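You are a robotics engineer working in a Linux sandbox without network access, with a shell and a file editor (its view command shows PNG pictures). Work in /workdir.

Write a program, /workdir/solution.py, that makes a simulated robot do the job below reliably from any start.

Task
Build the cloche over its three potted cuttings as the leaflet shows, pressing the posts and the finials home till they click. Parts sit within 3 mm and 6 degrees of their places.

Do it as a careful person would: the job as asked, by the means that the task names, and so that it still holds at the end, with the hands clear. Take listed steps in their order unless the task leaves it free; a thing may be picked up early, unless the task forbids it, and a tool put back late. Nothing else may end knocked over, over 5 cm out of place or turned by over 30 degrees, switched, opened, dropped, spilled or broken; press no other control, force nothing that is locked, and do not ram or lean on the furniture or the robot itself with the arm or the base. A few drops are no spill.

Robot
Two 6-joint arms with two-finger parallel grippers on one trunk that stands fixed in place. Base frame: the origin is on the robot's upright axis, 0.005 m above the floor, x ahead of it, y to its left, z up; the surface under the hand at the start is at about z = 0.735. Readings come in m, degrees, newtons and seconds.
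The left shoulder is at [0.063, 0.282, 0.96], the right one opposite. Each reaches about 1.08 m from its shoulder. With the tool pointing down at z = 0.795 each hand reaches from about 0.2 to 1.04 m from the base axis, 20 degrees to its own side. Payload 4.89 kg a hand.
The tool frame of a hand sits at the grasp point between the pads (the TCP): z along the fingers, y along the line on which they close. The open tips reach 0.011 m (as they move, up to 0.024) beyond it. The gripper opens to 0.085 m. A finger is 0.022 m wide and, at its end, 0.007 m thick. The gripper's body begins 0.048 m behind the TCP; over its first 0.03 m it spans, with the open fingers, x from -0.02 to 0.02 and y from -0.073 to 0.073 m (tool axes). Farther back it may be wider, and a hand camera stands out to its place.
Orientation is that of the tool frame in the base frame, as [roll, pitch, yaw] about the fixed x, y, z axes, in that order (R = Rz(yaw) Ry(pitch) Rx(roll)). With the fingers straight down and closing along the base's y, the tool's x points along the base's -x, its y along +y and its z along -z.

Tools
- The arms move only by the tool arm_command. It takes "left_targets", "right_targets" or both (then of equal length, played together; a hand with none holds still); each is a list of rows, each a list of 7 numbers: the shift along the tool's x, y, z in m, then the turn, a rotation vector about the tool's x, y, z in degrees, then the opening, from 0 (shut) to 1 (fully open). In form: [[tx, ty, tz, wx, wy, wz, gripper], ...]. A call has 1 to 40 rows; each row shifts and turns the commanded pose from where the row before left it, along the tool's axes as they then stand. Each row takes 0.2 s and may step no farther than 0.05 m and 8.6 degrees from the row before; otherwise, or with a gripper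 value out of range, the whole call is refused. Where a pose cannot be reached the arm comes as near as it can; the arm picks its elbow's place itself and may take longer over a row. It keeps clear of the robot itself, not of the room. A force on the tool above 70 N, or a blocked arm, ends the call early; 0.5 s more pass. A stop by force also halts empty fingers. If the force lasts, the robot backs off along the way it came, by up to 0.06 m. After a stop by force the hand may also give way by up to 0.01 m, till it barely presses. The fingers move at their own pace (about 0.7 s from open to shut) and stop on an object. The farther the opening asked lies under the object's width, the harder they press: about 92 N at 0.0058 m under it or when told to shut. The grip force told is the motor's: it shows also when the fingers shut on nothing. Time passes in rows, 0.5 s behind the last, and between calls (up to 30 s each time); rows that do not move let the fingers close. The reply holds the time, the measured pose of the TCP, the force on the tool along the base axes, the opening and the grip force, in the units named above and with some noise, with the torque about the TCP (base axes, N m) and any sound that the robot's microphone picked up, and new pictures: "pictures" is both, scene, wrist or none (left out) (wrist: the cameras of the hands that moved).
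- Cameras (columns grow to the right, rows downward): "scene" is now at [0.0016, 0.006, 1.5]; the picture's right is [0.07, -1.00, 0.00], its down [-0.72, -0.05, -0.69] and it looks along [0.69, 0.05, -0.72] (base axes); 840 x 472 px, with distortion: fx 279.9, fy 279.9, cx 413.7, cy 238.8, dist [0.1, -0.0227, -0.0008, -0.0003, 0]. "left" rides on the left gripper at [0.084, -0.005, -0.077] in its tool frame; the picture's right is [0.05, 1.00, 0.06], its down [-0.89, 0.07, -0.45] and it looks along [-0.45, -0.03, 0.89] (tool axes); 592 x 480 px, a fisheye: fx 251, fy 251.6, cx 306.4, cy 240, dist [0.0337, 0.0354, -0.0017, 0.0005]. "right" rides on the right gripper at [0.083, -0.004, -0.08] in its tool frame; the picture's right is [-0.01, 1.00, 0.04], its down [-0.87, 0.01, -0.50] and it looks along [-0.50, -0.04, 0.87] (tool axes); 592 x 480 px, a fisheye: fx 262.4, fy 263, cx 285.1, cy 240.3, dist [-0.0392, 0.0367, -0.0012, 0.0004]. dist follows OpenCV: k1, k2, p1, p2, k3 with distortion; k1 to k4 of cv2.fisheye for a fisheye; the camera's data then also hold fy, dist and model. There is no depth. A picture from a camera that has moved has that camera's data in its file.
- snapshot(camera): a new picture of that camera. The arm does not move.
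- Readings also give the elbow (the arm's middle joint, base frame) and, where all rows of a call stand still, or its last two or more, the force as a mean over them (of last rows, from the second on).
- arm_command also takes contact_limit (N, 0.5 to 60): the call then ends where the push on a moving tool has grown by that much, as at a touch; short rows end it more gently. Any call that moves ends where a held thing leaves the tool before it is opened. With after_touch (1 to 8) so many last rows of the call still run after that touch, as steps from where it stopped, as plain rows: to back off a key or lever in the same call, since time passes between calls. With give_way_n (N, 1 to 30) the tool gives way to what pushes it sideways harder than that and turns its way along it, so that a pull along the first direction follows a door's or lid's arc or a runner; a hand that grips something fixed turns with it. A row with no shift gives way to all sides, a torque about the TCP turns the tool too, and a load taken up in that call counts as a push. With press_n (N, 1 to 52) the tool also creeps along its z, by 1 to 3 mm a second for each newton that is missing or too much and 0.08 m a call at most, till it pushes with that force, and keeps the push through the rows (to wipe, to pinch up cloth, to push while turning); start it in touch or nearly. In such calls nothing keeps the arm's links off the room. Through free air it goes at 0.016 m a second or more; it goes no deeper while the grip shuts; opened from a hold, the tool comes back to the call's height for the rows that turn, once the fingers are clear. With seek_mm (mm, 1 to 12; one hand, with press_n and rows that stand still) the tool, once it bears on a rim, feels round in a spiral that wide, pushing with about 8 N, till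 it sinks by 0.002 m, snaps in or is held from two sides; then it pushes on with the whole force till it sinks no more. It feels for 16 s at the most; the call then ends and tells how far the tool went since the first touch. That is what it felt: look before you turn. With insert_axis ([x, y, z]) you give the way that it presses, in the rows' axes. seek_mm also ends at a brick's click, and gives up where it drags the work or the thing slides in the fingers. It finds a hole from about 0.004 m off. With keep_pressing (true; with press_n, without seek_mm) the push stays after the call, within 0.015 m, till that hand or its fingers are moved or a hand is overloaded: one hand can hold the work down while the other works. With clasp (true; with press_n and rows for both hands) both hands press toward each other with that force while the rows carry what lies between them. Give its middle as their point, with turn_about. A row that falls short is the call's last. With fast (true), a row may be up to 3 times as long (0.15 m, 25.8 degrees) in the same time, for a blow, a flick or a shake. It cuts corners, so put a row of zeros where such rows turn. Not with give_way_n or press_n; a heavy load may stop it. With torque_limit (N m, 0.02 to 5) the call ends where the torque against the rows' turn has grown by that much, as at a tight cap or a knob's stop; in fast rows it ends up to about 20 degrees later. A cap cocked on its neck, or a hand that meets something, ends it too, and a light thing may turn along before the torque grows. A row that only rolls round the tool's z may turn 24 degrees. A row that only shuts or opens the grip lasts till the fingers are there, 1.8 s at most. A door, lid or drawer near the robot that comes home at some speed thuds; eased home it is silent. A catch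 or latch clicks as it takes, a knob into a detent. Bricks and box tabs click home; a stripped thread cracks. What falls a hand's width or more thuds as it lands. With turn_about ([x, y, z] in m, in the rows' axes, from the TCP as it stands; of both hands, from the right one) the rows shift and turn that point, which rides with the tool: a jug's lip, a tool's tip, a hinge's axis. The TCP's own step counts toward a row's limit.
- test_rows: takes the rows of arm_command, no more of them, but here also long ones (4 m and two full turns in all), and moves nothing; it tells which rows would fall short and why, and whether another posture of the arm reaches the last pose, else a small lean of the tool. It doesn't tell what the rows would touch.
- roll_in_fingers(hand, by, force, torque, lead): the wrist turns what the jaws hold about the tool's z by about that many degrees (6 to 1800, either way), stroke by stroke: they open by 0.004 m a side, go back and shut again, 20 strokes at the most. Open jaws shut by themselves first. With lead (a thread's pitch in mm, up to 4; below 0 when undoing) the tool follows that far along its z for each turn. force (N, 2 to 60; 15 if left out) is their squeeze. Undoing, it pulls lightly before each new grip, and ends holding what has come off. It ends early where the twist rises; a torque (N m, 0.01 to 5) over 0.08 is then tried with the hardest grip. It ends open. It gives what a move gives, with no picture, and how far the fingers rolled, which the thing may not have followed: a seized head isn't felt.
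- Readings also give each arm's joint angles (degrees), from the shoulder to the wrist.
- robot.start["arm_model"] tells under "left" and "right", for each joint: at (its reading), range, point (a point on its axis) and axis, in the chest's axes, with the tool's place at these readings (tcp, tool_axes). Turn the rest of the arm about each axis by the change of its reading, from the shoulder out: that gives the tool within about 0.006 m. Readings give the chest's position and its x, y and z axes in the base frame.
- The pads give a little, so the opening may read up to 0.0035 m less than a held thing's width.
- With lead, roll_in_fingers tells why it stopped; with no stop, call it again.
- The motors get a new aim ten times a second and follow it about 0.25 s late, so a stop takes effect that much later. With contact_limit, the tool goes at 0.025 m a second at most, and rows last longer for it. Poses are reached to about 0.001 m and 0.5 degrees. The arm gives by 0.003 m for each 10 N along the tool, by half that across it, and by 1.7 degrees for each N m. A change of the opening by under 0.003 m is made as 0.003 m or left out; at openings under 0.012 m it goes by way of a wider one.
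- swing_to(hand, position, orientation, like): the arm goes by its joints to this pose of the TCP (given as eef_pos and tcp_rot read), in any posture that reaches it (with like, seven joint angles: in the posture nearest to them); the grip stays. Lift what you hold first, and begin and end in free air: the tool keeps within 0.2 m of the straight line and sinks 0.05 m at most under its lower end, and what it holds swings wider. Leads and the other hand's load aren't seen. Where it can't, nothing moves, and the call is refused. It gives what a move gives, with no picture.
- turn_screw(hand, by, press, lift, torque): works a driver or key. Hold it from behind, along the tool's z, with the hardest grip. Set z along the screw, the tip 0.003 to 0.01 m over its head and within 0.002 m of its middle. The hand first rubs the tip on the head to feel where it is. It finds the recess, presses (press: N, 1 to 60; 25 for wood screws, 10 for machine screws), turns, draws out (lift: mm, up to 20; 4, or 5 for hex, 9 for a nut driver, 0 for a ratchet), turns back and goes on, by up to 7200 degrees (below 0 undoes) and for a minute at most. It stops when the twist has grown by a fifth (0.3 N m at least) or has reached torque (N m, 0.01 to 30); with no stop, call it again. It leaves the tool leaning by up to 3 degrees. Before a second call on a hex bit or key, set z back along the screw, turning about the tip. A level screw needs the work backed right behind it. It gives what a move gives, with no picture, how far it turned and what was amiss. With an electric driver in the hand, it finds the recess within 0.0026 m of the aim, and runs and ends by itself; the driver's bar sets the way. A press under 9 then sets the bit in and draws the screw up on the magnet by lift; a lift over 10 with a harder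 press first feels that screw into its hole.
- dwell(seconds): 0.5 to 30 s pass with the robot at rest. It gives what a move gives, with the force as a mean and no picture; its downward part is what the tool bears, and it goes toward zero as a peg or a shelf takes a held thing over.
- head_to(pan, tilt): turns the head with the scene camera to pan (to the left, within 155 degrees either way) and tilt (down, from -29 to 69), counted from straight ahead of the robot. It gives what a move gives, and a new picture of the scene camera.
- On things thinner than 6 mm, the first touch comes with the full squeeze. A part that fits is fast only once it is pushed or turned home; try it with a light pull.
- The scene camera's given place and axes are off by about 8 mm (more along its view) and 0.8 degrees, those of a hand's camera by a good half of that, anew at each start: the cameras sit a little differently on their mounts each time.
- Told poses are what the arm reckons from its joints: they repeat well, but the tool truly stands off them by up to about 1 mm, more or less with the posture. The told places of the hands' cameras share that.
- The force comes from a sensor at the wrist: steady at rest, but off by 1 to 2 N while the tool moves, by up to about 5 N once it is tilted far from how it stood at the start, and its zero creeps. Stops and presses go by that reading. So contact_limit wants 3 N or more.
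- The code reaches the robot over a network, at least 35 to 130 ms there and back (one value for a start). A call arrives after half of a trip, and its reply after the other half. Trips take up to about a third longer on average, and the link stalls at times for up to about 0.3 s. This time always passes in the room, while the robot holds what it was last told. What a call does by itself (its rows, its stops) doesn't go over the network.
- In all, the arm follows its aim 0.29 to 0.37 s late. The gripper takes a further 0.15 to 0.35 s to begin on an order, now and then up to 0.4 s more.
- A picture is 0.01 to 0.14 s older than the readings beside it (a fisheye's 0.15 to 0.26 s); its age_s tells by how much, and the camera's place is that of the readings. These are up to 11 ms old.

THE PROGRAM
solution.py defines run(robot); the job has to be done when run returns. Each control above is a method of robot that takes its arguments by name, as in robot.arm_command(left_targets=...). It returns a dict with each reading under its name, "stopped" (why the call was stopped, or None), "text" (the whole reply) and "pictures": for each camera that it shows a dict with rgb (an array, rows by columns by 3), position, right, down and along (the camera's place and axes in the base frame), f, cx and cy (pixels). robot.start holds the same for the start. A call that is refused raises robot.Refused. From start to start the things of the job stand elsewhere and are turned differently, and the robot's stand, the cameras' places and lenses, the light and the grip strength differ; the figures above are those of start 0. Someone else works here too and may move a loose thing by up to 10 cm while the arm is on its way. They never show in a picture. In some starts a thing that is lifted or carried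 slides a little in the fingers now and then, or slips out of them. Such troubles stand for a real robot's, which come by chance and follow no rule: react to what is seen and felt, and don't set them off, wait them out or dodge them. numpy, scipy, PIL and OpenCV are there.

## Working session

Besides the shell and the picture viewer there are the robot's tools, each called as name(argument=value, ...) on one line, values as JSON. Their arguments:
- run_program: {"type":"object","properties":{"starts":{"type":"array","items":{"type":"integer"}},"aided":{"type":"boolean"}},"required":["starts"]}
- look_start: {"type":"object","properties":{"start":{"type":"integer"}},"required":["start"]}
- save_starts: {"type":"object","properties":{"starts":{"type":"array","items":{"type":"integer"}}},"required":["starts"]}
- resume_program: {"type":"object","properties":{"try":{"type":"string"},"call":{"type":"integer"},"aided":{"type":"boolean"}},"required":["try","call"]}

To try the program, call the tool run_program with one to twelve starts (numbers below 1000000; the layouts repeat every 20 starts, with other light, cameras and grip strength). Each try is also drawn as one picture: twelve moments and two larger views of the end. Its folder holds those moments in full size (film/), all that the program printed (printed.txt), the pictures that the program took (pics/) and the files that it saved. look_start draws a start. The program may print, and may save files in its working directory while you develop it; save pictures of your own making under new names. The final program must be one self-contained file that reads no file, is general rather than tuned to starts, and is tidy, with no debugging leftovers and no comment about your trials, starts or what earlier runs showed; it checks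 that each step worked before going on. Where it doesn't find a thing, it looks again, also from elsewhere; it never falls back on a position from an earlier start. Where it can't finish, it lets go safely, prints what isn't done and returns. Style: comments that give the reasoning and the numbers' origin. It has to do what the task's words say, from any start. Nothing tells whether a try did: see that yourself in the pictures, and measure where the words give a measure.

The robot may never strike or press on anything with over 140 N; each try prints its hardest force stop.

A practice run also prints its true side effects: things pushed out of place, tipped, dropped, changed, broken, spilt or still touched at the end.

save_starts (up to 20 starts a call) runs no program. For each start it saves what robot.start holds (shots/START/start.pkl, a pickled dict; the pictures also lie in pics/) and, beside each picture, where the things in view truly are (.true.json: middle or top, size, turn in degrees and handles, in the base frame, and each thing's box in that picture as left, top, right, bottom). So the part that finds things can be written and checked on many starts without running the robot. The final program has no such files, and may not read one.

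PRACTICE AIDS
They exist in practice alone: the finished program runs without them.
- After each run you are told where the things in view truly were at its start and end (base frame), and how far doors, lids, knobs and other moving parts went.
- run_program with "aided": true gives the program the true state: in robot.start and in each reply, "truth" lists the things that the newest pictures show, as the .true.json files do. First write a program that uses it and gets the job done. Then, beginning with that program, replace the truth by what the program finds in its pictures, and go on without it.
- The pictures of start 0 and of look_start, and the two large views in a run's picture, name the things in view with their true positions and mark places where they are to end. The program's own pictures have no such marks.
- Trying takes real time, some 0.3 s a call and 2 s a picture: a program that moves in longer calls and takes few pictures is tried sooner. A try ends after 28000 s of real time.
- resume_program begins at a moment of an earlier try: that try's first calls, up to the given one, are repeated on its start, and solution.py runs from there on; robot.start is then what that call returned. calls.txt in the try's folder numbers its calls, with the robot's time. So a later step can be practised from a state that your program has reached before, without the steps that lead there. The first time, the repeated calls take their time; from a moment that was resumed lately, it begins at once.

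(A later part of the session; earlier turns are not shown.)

View /tmp/m.png

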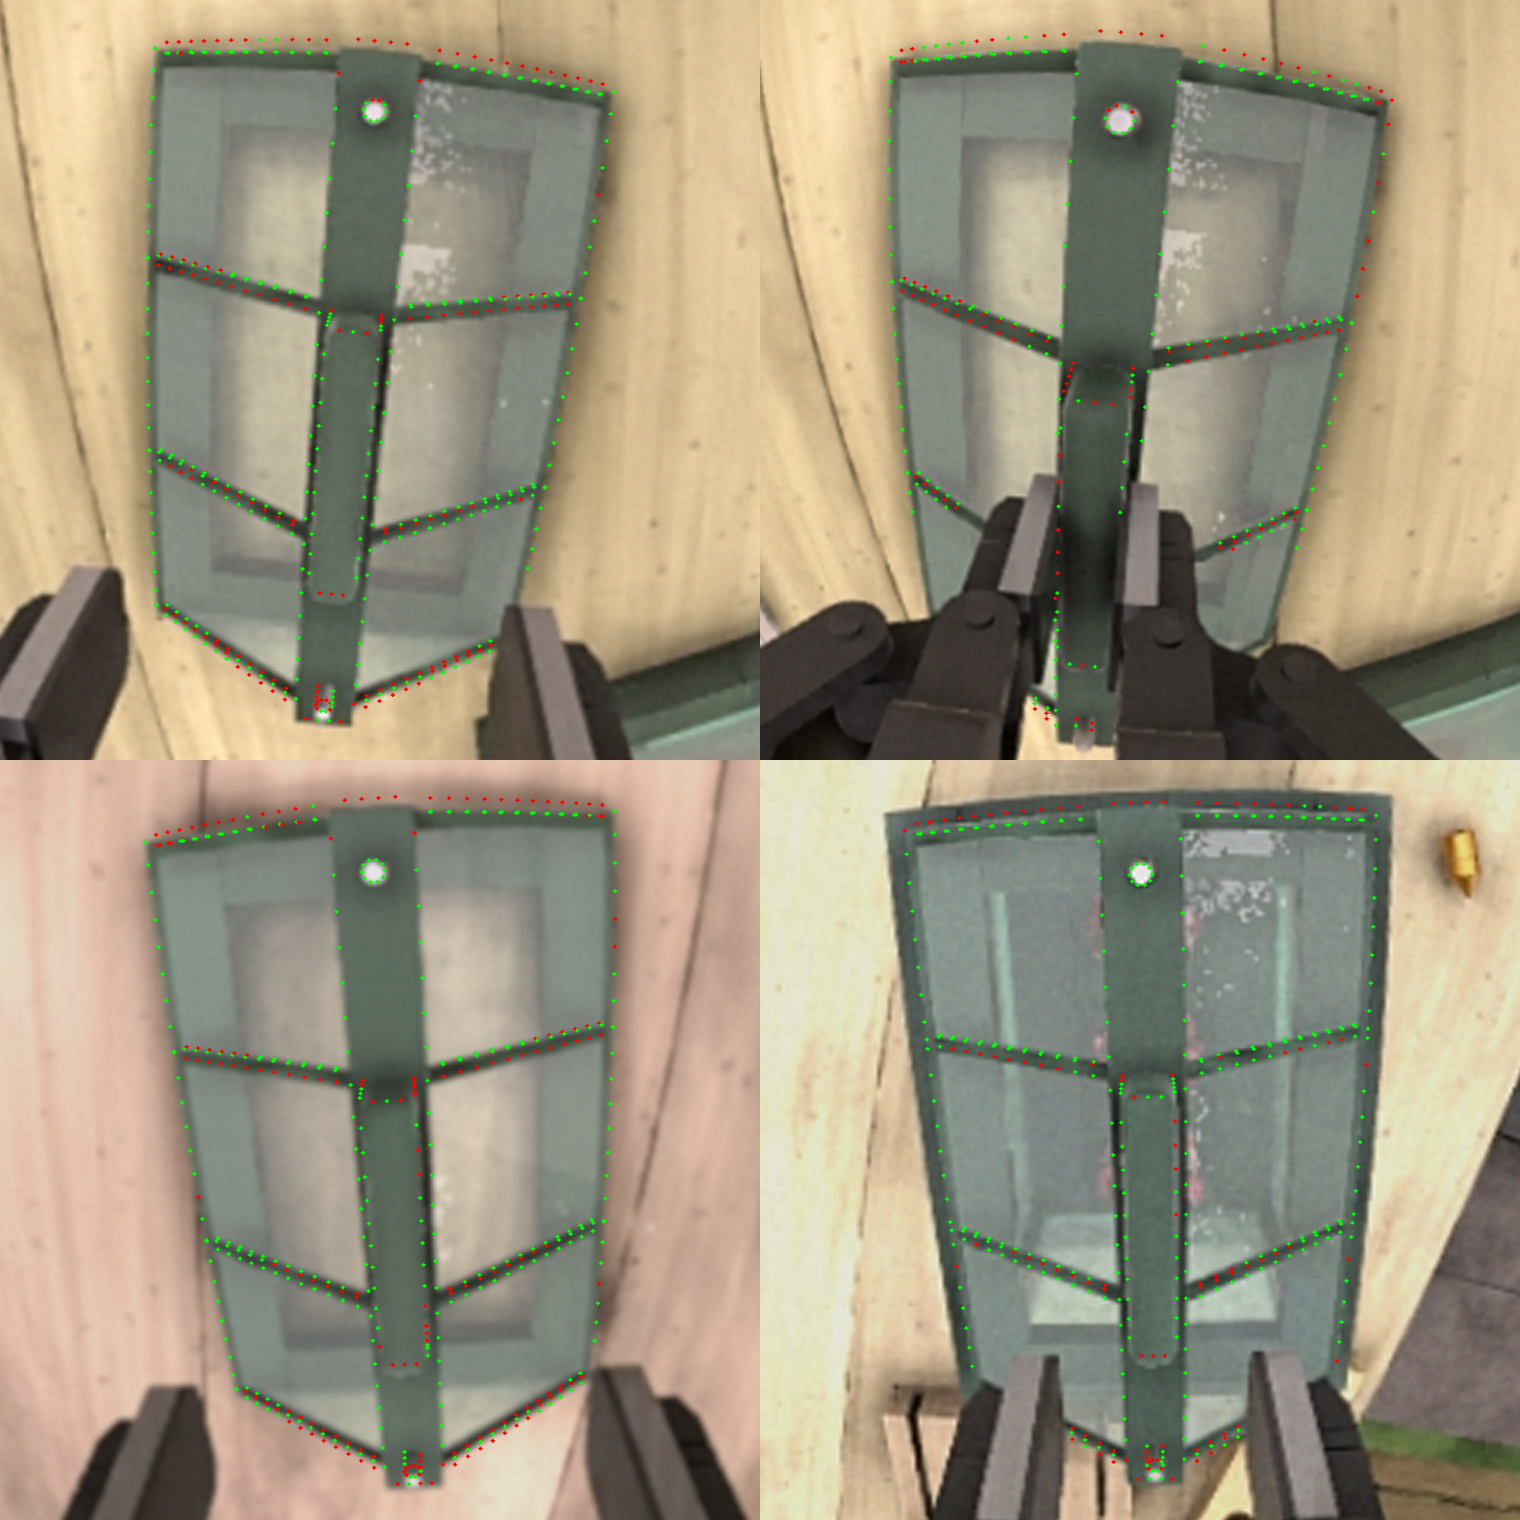

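```bash
cd /workdir && ls . src dev runs && wc -l src/*.py dev/*.py && cat mk.sh && cat src/a_motion.py
```

```text
.:
__pycache__
dev
mk.sh
pics
runs
shots
solution.py
src
start0
sum.py

dev:
ba.py
ba2.py
dims.py
e1.py
e2.py
e3.py
e4.py
e5.py
lib0.py
m2.py
meas.py
mont.py
reach.py
showlog.py
t_cal.py
t_col.py
t_fit.py
t_map.py
t_ov.py
t_show.py
truthworld.py
vis.py

runs:
002_start0
003_start0
005_start0
006_start0
007_start0
008_start0
009_start0
010_start0
011_start1
012_start0
012_start1
012_start2
012_start3
013_start10
013_start11
013_start4
013_start5
013_start6
013_start7
013_start8
013_start9

src:
a_motion.py
b_model.py
c_find.py
c_vision.py
d_job.py
   258 src/a_motion.py
   224 src/b_model.py
   134 src/c_find.py
   235 src/c_vision.py
   344 src/d_job.py
    12 dev/ba.py
    49 dev/ba2.py
    68 dev/dims.py
    26 dev/e1.py
    18 dev/e2.py
    52 dev/e3.py
    28 dev/e4.py
    30 dev/e5.py
    66 dev/lib0.py
     5 dev/m2.py
    37 dev/meas.py
    12 dev/mont.py
    30 dev/reach.py
     8 dev/showlog.py
    10 dev/t_cal.py
    17 dev/t_col.py
    36 dev/t_fit.py
    15 dev/t_map.py
    13 dev/t_ov.py
     6 dev/t_show.py
    89 dev/truthworld.py
    35 dev/vis.py
  1857 total
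#!/bin/bash
cd /workdir
if [ "$1" = truth ]; then cat src/a_motion.py src/b_model.py src/d_job.py dev/truthworld.py > solution.py; fi
python -m py_compile solution.py && wc -l solution.py
import itertools

import cv2
import numpy as np
from numpy.linalg import inv, norm
from scipy import ndimage
from scipy.optimize import least_squares
from scipy.spatial import ConvexHull
from scipy.spatial.transform import Rotation

MM = 0.001
UP = np.array([0.0, 0.0, 1.0])


class Setback(Exception):
    """A step did not work out, but may be tried again."""


class GiveUp(Exception):
    """The job cannot be carried on."""


# ---------------------------------------------------------------------------
# Poses: 4 x 4 matrices, in metres and degrees
# ---------------------------------------------------------------------------

def unit(v):
    return v / (norm(v, axis=-1, keepdims=True) + 1e-12)


def make_pose(place=(0, 0, 0), axes=np.eye(3)):
    pose = np.eye(4)
    pose[:3, :3], pose[:3, 3] = axes, place
    return pose


def shift(x=0.0, y=0.0, z=0.0):
    return make_pose((x, y, z))


def turn(x=0.0, y=0.0, z=0.0):
    """The turn with this rotation vector."""
    return make_pose(axes=cv2.Rodrigues(np.radians([x, y, z]))[0])


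def turn_vector(pose):
    return Rotation.from_matrix(pose[:3, :3]).as_rotvec(degrees=True)


def apply(pose, points):
    return np.asarray(points) @ pose[:3, :3].T + pose[:3, 3]


def bearing(v):
    return np.degrees(np.arctan2(v[1], v[0]))


def angle_between(a, b):
    return np.degrees(np.arctan2(norm(np.cross(a, b)), np.dot(a, b)))


def distance(a, b):
    return norm(a[:3, 3] - b[:3, 3])


FINGERS_DOWN = turn(y=180)


def tool_axes(yaw=0.0, lean=0.0):
    """Fingers down and the camera behind them; a lean points the fingers ahead."""
    return turn(z=yaw) @ turn(y=-lean) @ FINGERS_DOWN


# ---------------------------------------------------------------------------
# The arms
# ---------------------------------------------------------------------------

FULL_OPENING = 0.085
MAX_STRETCH = 0.803     # shoulder to wrist; the links add up to 0.817, the arm stops 10 mm short
MAX_ROLL = 170          # the last joint's range is 175 degrees either way
ROW_STEP, ROW_TURN, MAX_ROWS = 0.045, 8.2, 40      # just inside the limits of arm_command
GIVE_ALONG, GIVE_ACROSS = 0.3 * MM, 0.15 * MM      # how far the arm gives for each newton
TOUCH = 4.0             # N; the force reading is off by up to 2 N while the tool moves


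def tip_reach(opening):
    """How far the fingertips stand beyond the TCP: 24 mm shut, 11 mm open, on an arc."""
    return 0.024 - 0.013 * (opening / FULL_OPENING) ** 2.8


class Hand:
    """One arm with its gripper: its readings, what it can reach, and its moves."""

    def __init__(self, robot, side):
        self.robot, self.side = robot, side
        self.sign = 1 if side == "left" else -1
        model = robot.start["arm_model"][side]
        self.shoulder = np.add(robot.start["chest position"], model["point"][0])
        self.mount = np.zeros(6)        # correction of the camera's told place, see View
        self.sounds = []
        self.read(robot.start)
        self.aim = self.pose            # the commanded pose, from which the rows step on
        self.opening = min(self.width, FULL_OPENING)

    def read(self, reply):
        axes = Rotation.from_euler("xyz", reply[self.side + "_tcp_rot"], degrees=True)
        self.pose = make_pose(reply[self.side + "_eef_pos"], axes.as_matrix())
        self.width = reply[self.side + "_width"]
        self.force = np.array(reply.get(self.side + "_mean force",
                                        reply[self.side + "_wrist_force"]))
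        self.torque = np.array(reply[self.side + "_torque"])
        if reply.get("heard"):
            self.sounds.append(str(reply["heard"]))

    def wrist(self, place, along):
        """The wrist's two joint centres and two axes, for a TCP and a finger direction.

        From arm_model: the last two axes cross 0.242 m behind the TCP and 0.134 m
        beside the arm's plane, and the axis before them lies 0.1 m farther back.
        """
        outer = place - 0.242 * along
        out = outer - self.shoulder
        swing = np.arctan2(out[1], out[0]) + self.sign * np.arcsin(min(1, 0.134 / norm(out[:2])))
        across = np.array([-np.sin(swing), np.cos(swing), 0.0])
        link = unit(np.cross(along, across))
        return outer, outer - 0.1 * link, across, link

    def posture(self, pose):
        """The arm's stretch, the wrist's sideways bend and its roll at this pose."""
        _, inner, across, link = self.wrist(pose[:3, 3], pose[:3, 2])
        roll = bearing([-pose[:3, 0] @ link, pose[:3, 1] @ link])
        return norm(inner - self.shoulder), angle_between(pose[:3, 2], across) - 90, roll

    def drawn_in(self, pose, stretch=MAX_STRETCH):
        """This pose, moved level towards the shoulder till it is within reach."""
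        for _ in range(4):
            excess = self.posture(pose)[0] - stretch
            if excess <= 0:
                break
            pose = shift(*(excess * unit(self.shoulder[:2] - pose[:2, 3]))) @ pose
        return pose

    def spheres(self, pose, opening):
        """Centres and radii of balls that fill the fingers, the body, the camera and the wrist."""
        half, tip = opening / 2, tip_reach(opening)
        balls = [(0, 0, z, 0.04) for z in np.arange(-0.125, -0.25, -0.03)]
        balls += [(0, 0, -0.07, 0.025), (-0.04, 0, -0.1, 0.024),
                  (0.05, 0, -0.115, 0.015), (0.086, -0.003, -0.097, 0.022)]
        for s in (-1, 1):
            for x in (-0.0065, 0.0065):
                balls += [(x, s * (half + 0.004), tip - 0.004, 0.005),
                          (x, s * (half + 0.008), tip - 0.014, 0.007),
                          (x, s * (half + 0.008), tip - 0.028, 0.007),
                          (1.5 * x, s * (half + 0.008), tip - 0.046, 0.01),
                          (1.5 * x, s * (half + 0.025), tip - 0.05, 0.01),
                          (1.5 * x, s * (half * 0.6 + 0.04), tip - 0.072, 0.012),
                          (1.5 * x, s * (half * 0.2 + 0.056), tip - 0.094, 0.012)]
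        balls = np.array(balls)
        outer, inner, across, _ = self.wrist(pose[:3, 3], pose[:3, 2])
        links = [outer, (outer + inner) / 2] + [inner + self.sign * d * across
                                                for d in (0, 0.065, 0.13)]
        return (np.vstack([apply(pose, balls[:, :3]), links]),
                np.r_[balls[:, 3], np.full(len(links), 0.06)])

    def line(self, start, end, step):
        """Poses along a straight line; the wrist rolls the way that keeps it within its range."""
        rolls = self.posture(start)[2], self.posture(end)[2]
        count = max(1, int(np.ceil(distance(start, end) / step)))
        while True:
            poses = [start]
            for t in np.arange(1, count) / count:
                mixed = (1 - t) * start + t * end
                place, along = mixed[:3, 3], unit(mixed[:3, 2])
                link = self.wrist(place, along)[3]
                axes = np.column_stack([-link, np.cross(link, along), along])
                poses.append(make_pose(place, axes) @ turn(z=(1 - t) * rolls[0] + t * rolls[1]))
            poses.append(end)
            worst = max(norm(turn_vector(inv(a) @ b)) for a, b in zip(poses, poses[1:]))
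            if worst <= ROW_TURN:
                return poses[1:]
            count = max(count + 1, int(count * worst / ROW_TURN))

    def play(self, poses, **options):
        """Runs through these poses, a row each; returns why it was stopped, or None."""
        for first in range(0, len(poses), MAX_ROWS):
            path = [self.aim] + poses[first:first + MAX_ROWS]
            steps = [inv(a) @ b for a, b in zip(path, path[1:])]
            rows = [np.r_[s[:3, 3], turn_vector(s), self.opening / FULL_OPENING].tolist()
                    for s in steps]
            reply = self.robot.arm_command(**{self.side + "_targets": rows}, **options)
            self.read(reply)
            if reply["stopped"]:
                self.aim = self.stopping_place(path)
                return reply["stopped"]
            self.aim = path[-1]
        return None

    def stopping_place(self, path):
        """After a stop the commanded pose lies on the path, as far along as the tool got."""
        places = [a @ turn(*(t * turn_vector(inv(a) @ b))) + shift(*(t * (b - a)[:3, 3])) - shift()
                  for a, b in zip(path, path[1:])
                  for t in [np.clip((self.pose - a)[:3, 3] @ (b - a)[:3, 3]
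                                    / (distance(a, b) ** 2 + 1e-12), 0, 1)]]
        nearest = min(places, key=lambda place: distance(place, self.pose))
        return nearest if self.is_at(nearest) else self.pose

    def is_at(self, pose):
        """Whether the tool is at this pose, but for the play of the joints."""
        return distance(pose, self.pose) < 2 * MM and norm(turn_vector(inv(pose) @ self.pose)) < 1

    def move(self, *corners, step=ROW_STEP, rest=0, **options):
        """Straight moves through these poses, with a still row at each corner to keep it sharp."""
        poses = [self.aim]
        for corner in corners:
            poses += self.line(poses[-1], corner, step) + [corner]
        return self.play(poses[1:-1] + [poses[-1]] * rest, **options)

    def settle(self, pose, points, within):
        """Brings these points of the tool's frame to within so much of their level places.

        Each joint sticks a little short of its aim or beyond it, by chance, and ignores
        small corrections. So the tool backs off and comes anew till it happens to be close.
        """
        self.move(pose)
        for attempt in range(12):
            miss = norm((apply(self.pose, points) - apply(pose, points))[:, :2], axis=1).max()
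            if miss < within * (1 + attempt / 12):
                break
            # A miss that keeps coming back is no chance, so a share of each one is corrected.
            error = inv(self.aim) @ self.pose
            self.aim = self.aim @ shift(*(0.3 * error[:3, 3])) @ turn(*(0.3 * turn_vector(error)))
            side = (-1) ** attempt
            away = shift(0, side * 2.5 * MM, 4 * MM) @ pose @ turn(0.6 * side, 0.6, side)
            self.play([away, away, pose])

    def sink(self, depth, step, limit=TOUCH):
        """Goes down by this much or till the tool touches something; tells whether it did."""
        return self.move(shift(z=-depth) @ self.aim, step=step, contact_limit=limit) is not None

    def tare(self):
        """Takes the sensor's zero, in free air and with whatever the hand holds."""
        self.play([self.aim] * 3)
        self.zero = self.force, self.torque

    def push(self):
        return self.force - self.zero[0]

    def twist(self, point):
        """The torque on the tool about the upright through this point."""
        return (self.torque - self.zero[1] + np.cross(self.pose[:3, 3] - point, self.push()))[2]

    def relax(self):
        """Takes the load off the arm by aiming where the tool is."""
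        self.move(make_pose(self.pose[:3, 3], self.aim[:3, :3]), step=8 * MM)

    def set_opening(self, opening):
        self.opening = float(np.clip(opening, 0, FULL_OPENING))
        self.play([self.aim])
```

```bash
cd /workdir && cat src/b_model.py
```

```text
# ---------------------------------------------------------------------------
# The kit. Sizes are in mm, measured on the parts; all of them share one scale.
# A part's origin is the middle of its foot, its x runs along it and its z up.
# ---------------------------------------------------------------------------

CORNERS = [(1, 1), (-1, 1), (-1, -1), (1, -1)]
BASE_LENGTH, BASE_WIDTH, BASE_TOP = 202.0, 144.9, 24.7
SOCKET_X, SOCKET_Y = 85.9, 57.3
SOCKETS = [(a * SOCKET_X, b * SOCKET_Y) for a, b in CORNERS]
WELL_PITCH, WELL_FLOOR = 49.4, 7.5
POST_WIDTH, TENON, POST_SHOULDER, POST_LENGTH = 19.0, 15.2, 119.7, 131.5
PANE_LENGTHS, PANE_THICKNESS, PANE_HEIGHT = {"short pane": 104.8, "long pane": 162.1}, 4.1, 103.1
FRAME_FOOT = BASE_TOP - TENON + POST_SHOULDER
FRAME_BAR, FRAME_HEIGHT, ROOF_LIP = 20.8, 13.4, 6.2
ROOF_FOOT = FRAME_FOOT + FRAME_HEIGHT - ROOF_LIP
RIDGE_TOP, RIDGE_PIN_X, RIDGE_PIN = 58.0, 74.8, 9.5
FINIAL_RADIUS, FINIAL_LENGTH = 7.65, 29.0
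POST_PITCH, POST_FLOOR = 47.7, 6.9      # in their stand
PANE_PITCH, PANE_FLOOR = 34.1, 7.8


def block(length, width, low, high, x=0.0, y=0.0):
    return [(x + a * length / 2, y + b * width / 2, z) for a, b in CORNERS for z in (low, high)]


def ring(radius, z, x=0.0, y=0.0, sides=20):
    return [(x + radius * np.cos(a), y + radius * np.sin(a), z)
            for a in np.arange(sides) * 2 * np.pi / sides]


class Solid:
    """A convex piece of a part."""

    def __init__(self, stuff, corners):
        self.stuff, self.corners = stuff, corners
        self.hull = ConvexHull(corners)
        self.planes = np.unique(self.hull.equations.round(7), axis=0)
        self.middle = (corners.max(0) + corners.min(0)) / 2
        self.half = (corners.max(0) - corners.min(0)) / 2

    def distance(self, points):
        """A close lower bound of the distance to these points; below 0 inside."""
        to_faces = (points @ self.planes[:, :3].T + self.planes[:, 3]).max(-1)
        to_box = norm(np.maximum(abs(points - self.middle) - self.half, 0), axis=-1)
        return np.where(to_box > 0, np.maximum(to_faces, to_box), to_faces)

    def hides(self, eye, points):
        """Which of these points lie behind the solid."""
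        near = self.planes[:, :3] @ eye + self.planes[:, 3]
        far = points @ self.planes[:, :3].T + self.planes[:, 3]
        crossing = near / (near - far + 1e-15)
        entry = np.where(near > far, crossing, 0).max(1, initial=0)
        return entry < np.where(near > far, 1, crossing).min(1, initial=1)

    def edges(self):
        """The ends of each edge, and the normals of the two faces that meet in it."""
        normals = self.hull.equations[:, :3]
        for face, neighbours in enumerate(self.hull.neighbors):
            for across, other in enumerate(neighbours):
                if other > face and normals[face] @ normals[other] < 0.9999:
                    ends = self.corners[np.delete(self.hull.simplices[face], across)]
                    yield ends[0], ends[1], normals[face], normals[other]


def edge_samples(solids, markings):
    """Points along a part's edges, each with the edge's direction and its faces' normals."""
    edges = [edge for solid in solids if solid.stuff not in ("leaf", "glass")
             for edge in solid.edges() if norm(edge[1] - edge[0]) > 0.5 * MM]
    edges += [(a, b, UP, UP) for line in markings for a, b in zip(line, np.roll(line, -1, 0))]
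    samples = []
    for a, b, left, right in edges:
        # Short edges tell as much about a pose as long ones, so they are sampled more densely.
        count = max(1, round(0.6 * (norm(b - a) / MM) ** 0.7))
        samples += [(a + (b - a) * (i + 1) / (count + 1), unit(b - a), left, right)
                    for i in range(count)]
    samples = np.array(samples)
    points, _, left, right = samples.transpose(1, 0, 2)
    covered = [solid.distance(points + (one - other / 2) * 0.2 * MM) < 0
               for solid in solids for one, other in ((left, right), (right, left))]
    return samples[~np.any(covered, 0)]


def kit_solids():
    """Each part as convex pieces. Leaves and the roof's glass hide things but have no edges."""
    ribs = [block(6.7, 6.7, TENON, POST_SHOULDER, a * 6.05, b * 6.05) for a, b in CORNERS]
    post = ribs + [block(7.6, 7.6, TENON, POST_SHOULDER), block(10.9, 10.9, 0, TENON),
                   ring(2.9, POST_SHOULDER, sides=10) + ring(2.9, 128.2, sides=10)
                   + ring(1.3, POST_LENGTH, sides=10)]
    frame = [bar for s in (-1, 1) for bar in (
        block(2 * SOCKET_X + FRAME_BAR, FRAME_BAR, 0, FRAME_HEIGHT, y=s * SOCKET_Y),
        block(FRAME_BAR, 2 * SOCKET_Y + FRAME_BAR, 0, FRAME_HEIGHT, x=s * SOCKET_X))]
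    rafters = [block(2.8, 0.1, 10.4, 12.4, x, s * 61) + block(2.8, 0.1, 52, 54, x, s * 8)
               for x in (-87.8, -29.9, 29.9, 87.8) for s in (-1, 1)]
    roof = rafters + [block(178.4, 122.4, ROOF_LIP, 12.2), block(178.6, 16.7, 50, RIDGE_TOP),
                      block(62.8, 10.9, RIDGE_TOP, 76.4)]
    pins = [ring(2.3, RIDGE_TOP, x, sides=10) + ring(2.3, RIDGE_TOP + RIDGE_PIN, x, sides=10)
            for x in (-RIDGE_PIN_X, RIDGE_PIN_X)]
    return {
        "base": {"paint": [block(BASE_LENGTH, BASE_WIDTH, 0, BASE_TOP)]},
        "pot": {"clay": [ring(13.7, 0) + ring(18.9, 33) + ring(20.2, 46.8)],
                "leaf": [ring(17, 46.8, sides=10) + ring(19, 70, sides=10) + ring(12, 85, sides=10)]},
        "post": {"steel": post},
        **{name: {"acrylic": [block(length, PANE_THICKNESS, 0, PANE_HEIGHT)]}
           for name, length in PANE_LENGTHS.items()},
        "frame": {"paint": frame},
        "roof": {"paint": roof, "steel": pins,
                 "glass": [block(175, 116, 11, 12) + block(175, 15, 51, 52)]},
        "finial": {"brass": [ring(7.2, 0) + ring(7.2, 18) + ring(0.6, FINIAL_LENGTH)]},
        "post stand": {"wood": [block(200, 46, 0, 21.5)]},
        "pane stand": {"wood": [block(95, 137.5, 0, 28.2)]},
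    }


def kit_markings():
    """The rims of the holes in the parts' top faces."""
    return {"base": [block(12.5, 12.5, BASE_TOP, BASE_TOP, x, y)[::2] for x, y in SOCKETS]
            + [ring(17.1, BASE_TOP, i * WELL_PITCH) for i in (-1, 0, 1)],
            "frame": [ring(3.9, FRAME_HEIGHT, x, y, sides=10) for x, y in SOCKETS]}


def finial_grip(yaw=0, lean=50, corner=16):
    """A lying finial (its x points down) is taken leaning 50 degrees over its tip.

    Turned upright, it then leaves the tool leaning only 40 degrees the other way. The
    pads' lowest corner is 16 mm along it and 1.5 mm off the table, so that the other
    corner stays above the finial's foot and off the ridge.
    """
    axes = turn(y=-90) @ tool_axes(0, -lean)
    return (shift(x=(FINIAL_RADIUS - 1.5) * MM, z=corner * MM) @ axes @ shift(0.011, 0, -0.024)
            @ turn(z=yaw))


def grips_at(height, beyond, leans, y=0.0):
    """Grips from above on a point that lies this far beyond the TCP, with these leans."""
    return [shift(0, y * MM, height * MM) @ tool_axes(0, lean) @ shift(z=-beyond * MM)
            for lean in leans]


class Kind:
    """What the parts of one name have in common.

    turns: in how many ways round it looks the same. width: where it is gripped.
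    room: by how much more the fingers open. squeeze: by how much less they shut.
    grips: poses of the tool on it. seats: its poses on the base.
    lift: how far it rises before it is free. depth: how far it sinks into its seat.
    feet: the points that have to find their way in. play: by how much they may miss.
    """

    def __init__(self, name, scale, turns=2, width=0, room=18, squeeze=None, grips=(),
                 seats=(), lift=10, depth=0, feet=((0, 0, 0),), play=0.4, clicks=False):
        def scaled(pose):
            return make_pose(pose[:3, 3] * scale, pose[:3, :3])

        size = scale * MM
        self.name, self.clicks = name, clicks
        self.solids = [Solid(stuff, np.array(corners) * size)
                       for stuff, pieces in kit_solids()[name].items() for corners in pieces]
        self.edges = edge_samples(self.solids, [np.array(line) * size
                                                for line in kit_markings().get(name, [])])
        self.corners = np.vstack([solid.corners for solid in self.solids])
        self.turns = [turn(z=360 * i / turns) for i in range(turns)]
        self.width, self.opening = width * size, width * size + room * MM
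        self.shut = 0.0 if squeeze is None else self.width - squeeze * MM
        self.grips = [way @ scaled(grip) for way in self.turns[:1 if name == "finial" else None]
                      for grip in grips]
        self.seats = [shift(x * size, y * size, z * size) @ turn(z=yaw) for x, y, z, yaw in seats]
        self.lift, self.depth, self.play = lift * size, depth * size, play * MM
        self.feet = np.array(feet) * size


def make_kit(scale):
    pane = dict(width=4.15, grips=grips_at(PANE_HEIGHT - 12, 10, (0, 8, 16)), lift=26,
                depth=FRAME_FOOT - BASE_TOP, play=0.35)
    handling = {
        # 3 mm of squeeze are some 25 N, on the pot's rim alone.
        "pot": dict(turns=24, width=40.7, room=16, squeeze=3, depth=BASE_TOP - WELL_FLOOR,
                    grips=grips_at(39, 11, (0, 10, 20, 30, 40)), play=1.0,
                    seats=[(i * WELL_PITCH, 0, WELL_FLOOR, 0) for i in (-1, 0, 1)]),
        "post": dict(turns=4, width=19, room=14, grips=grips_at(100, 11, (0, 10, 20)), lift=20,
                     seats=[(x, y, BASE_TOP - TENON, 0) for x, y in SOCKETS], depth=TENON,
                     play=0.5, clicks=True),
        "short pane": dict(pane, seats=[(s * SOCKET_X, 0, BASE_TOP, 90) for s in (-1, 1)],
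                           feet=[(s * 52, 0, 0) for s in (-1, 1)]),
        "long pane": dict(pane, seats=[(0, s * SOCKET_Y, BASE_TOP, 0) for s in (-1, 1)],
                          feet=[(s * 81, 0, 0) for s in (-1, 1)]),
        "frame": dict(width=20.9, grips=grips_at(2, 24, (0,), y=SOCKET_Y), play=0.7,
                      seats=[(0, 0, FRAME_FOOT, 0)], depth=POST_LENGTH - POST_SHOULDER,
                      feet=[(x, y, 0) for x, y in SOCKETS]),
        "roof": dict(width=11.4, grips=grips_at(69, 17, (0, 10, 20)), depth=ROOF_LIP,
                     seats=[(0, 0, ROOF_FOOT, 0)], feet=[(s * 74, 0, 0) for s in (-1, 1)]),
        "finial": dict(turns=24, width=2 * FINIAL_RADIUS, room=14, grips=[finial_grip()],
                       seats=[(s * RIDGE_PIN_X, 0, ROOF_FOOT + RIDGE_TOP, 0) for s in (-1, 1)],
                       depth=RIDGE_PIN, clicks=True),
    }
    return {name: Kind(name, scale, **handling.get(name, {})) for name in kit_solids()}


class Part:
    """One thing. Its pose is kept relative to what carries it: a hand, a stand or the base."""

    def __init__(self, kind, local, carrier=None):
        self.kind, self.name = kind, kind.name
        self.local, self.carrier = local, carrier

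    @property
    def pose(self):
        return self.local if self.carrier is None else self.carrier.pose @ self.local

    def put(self, pose, carrier=None):
        self.carrier = carrier
        self.local = pose if carrier is None else inv(carrier.pose) @ pose

    def middle(self):
        return apply(self.pose, UP * self.kind.corners[:, 2].max() / 2)

    def corners(self):
        return apply(self.pose, self.kind.corners)

    def clearance(self, centres, radii):
        """The least gap between this part and some balls."""
        points = apply(inv(self.pose), centres)
        return min((solid.distance(points) - radii).min() for solid in self.kind.solids)
```

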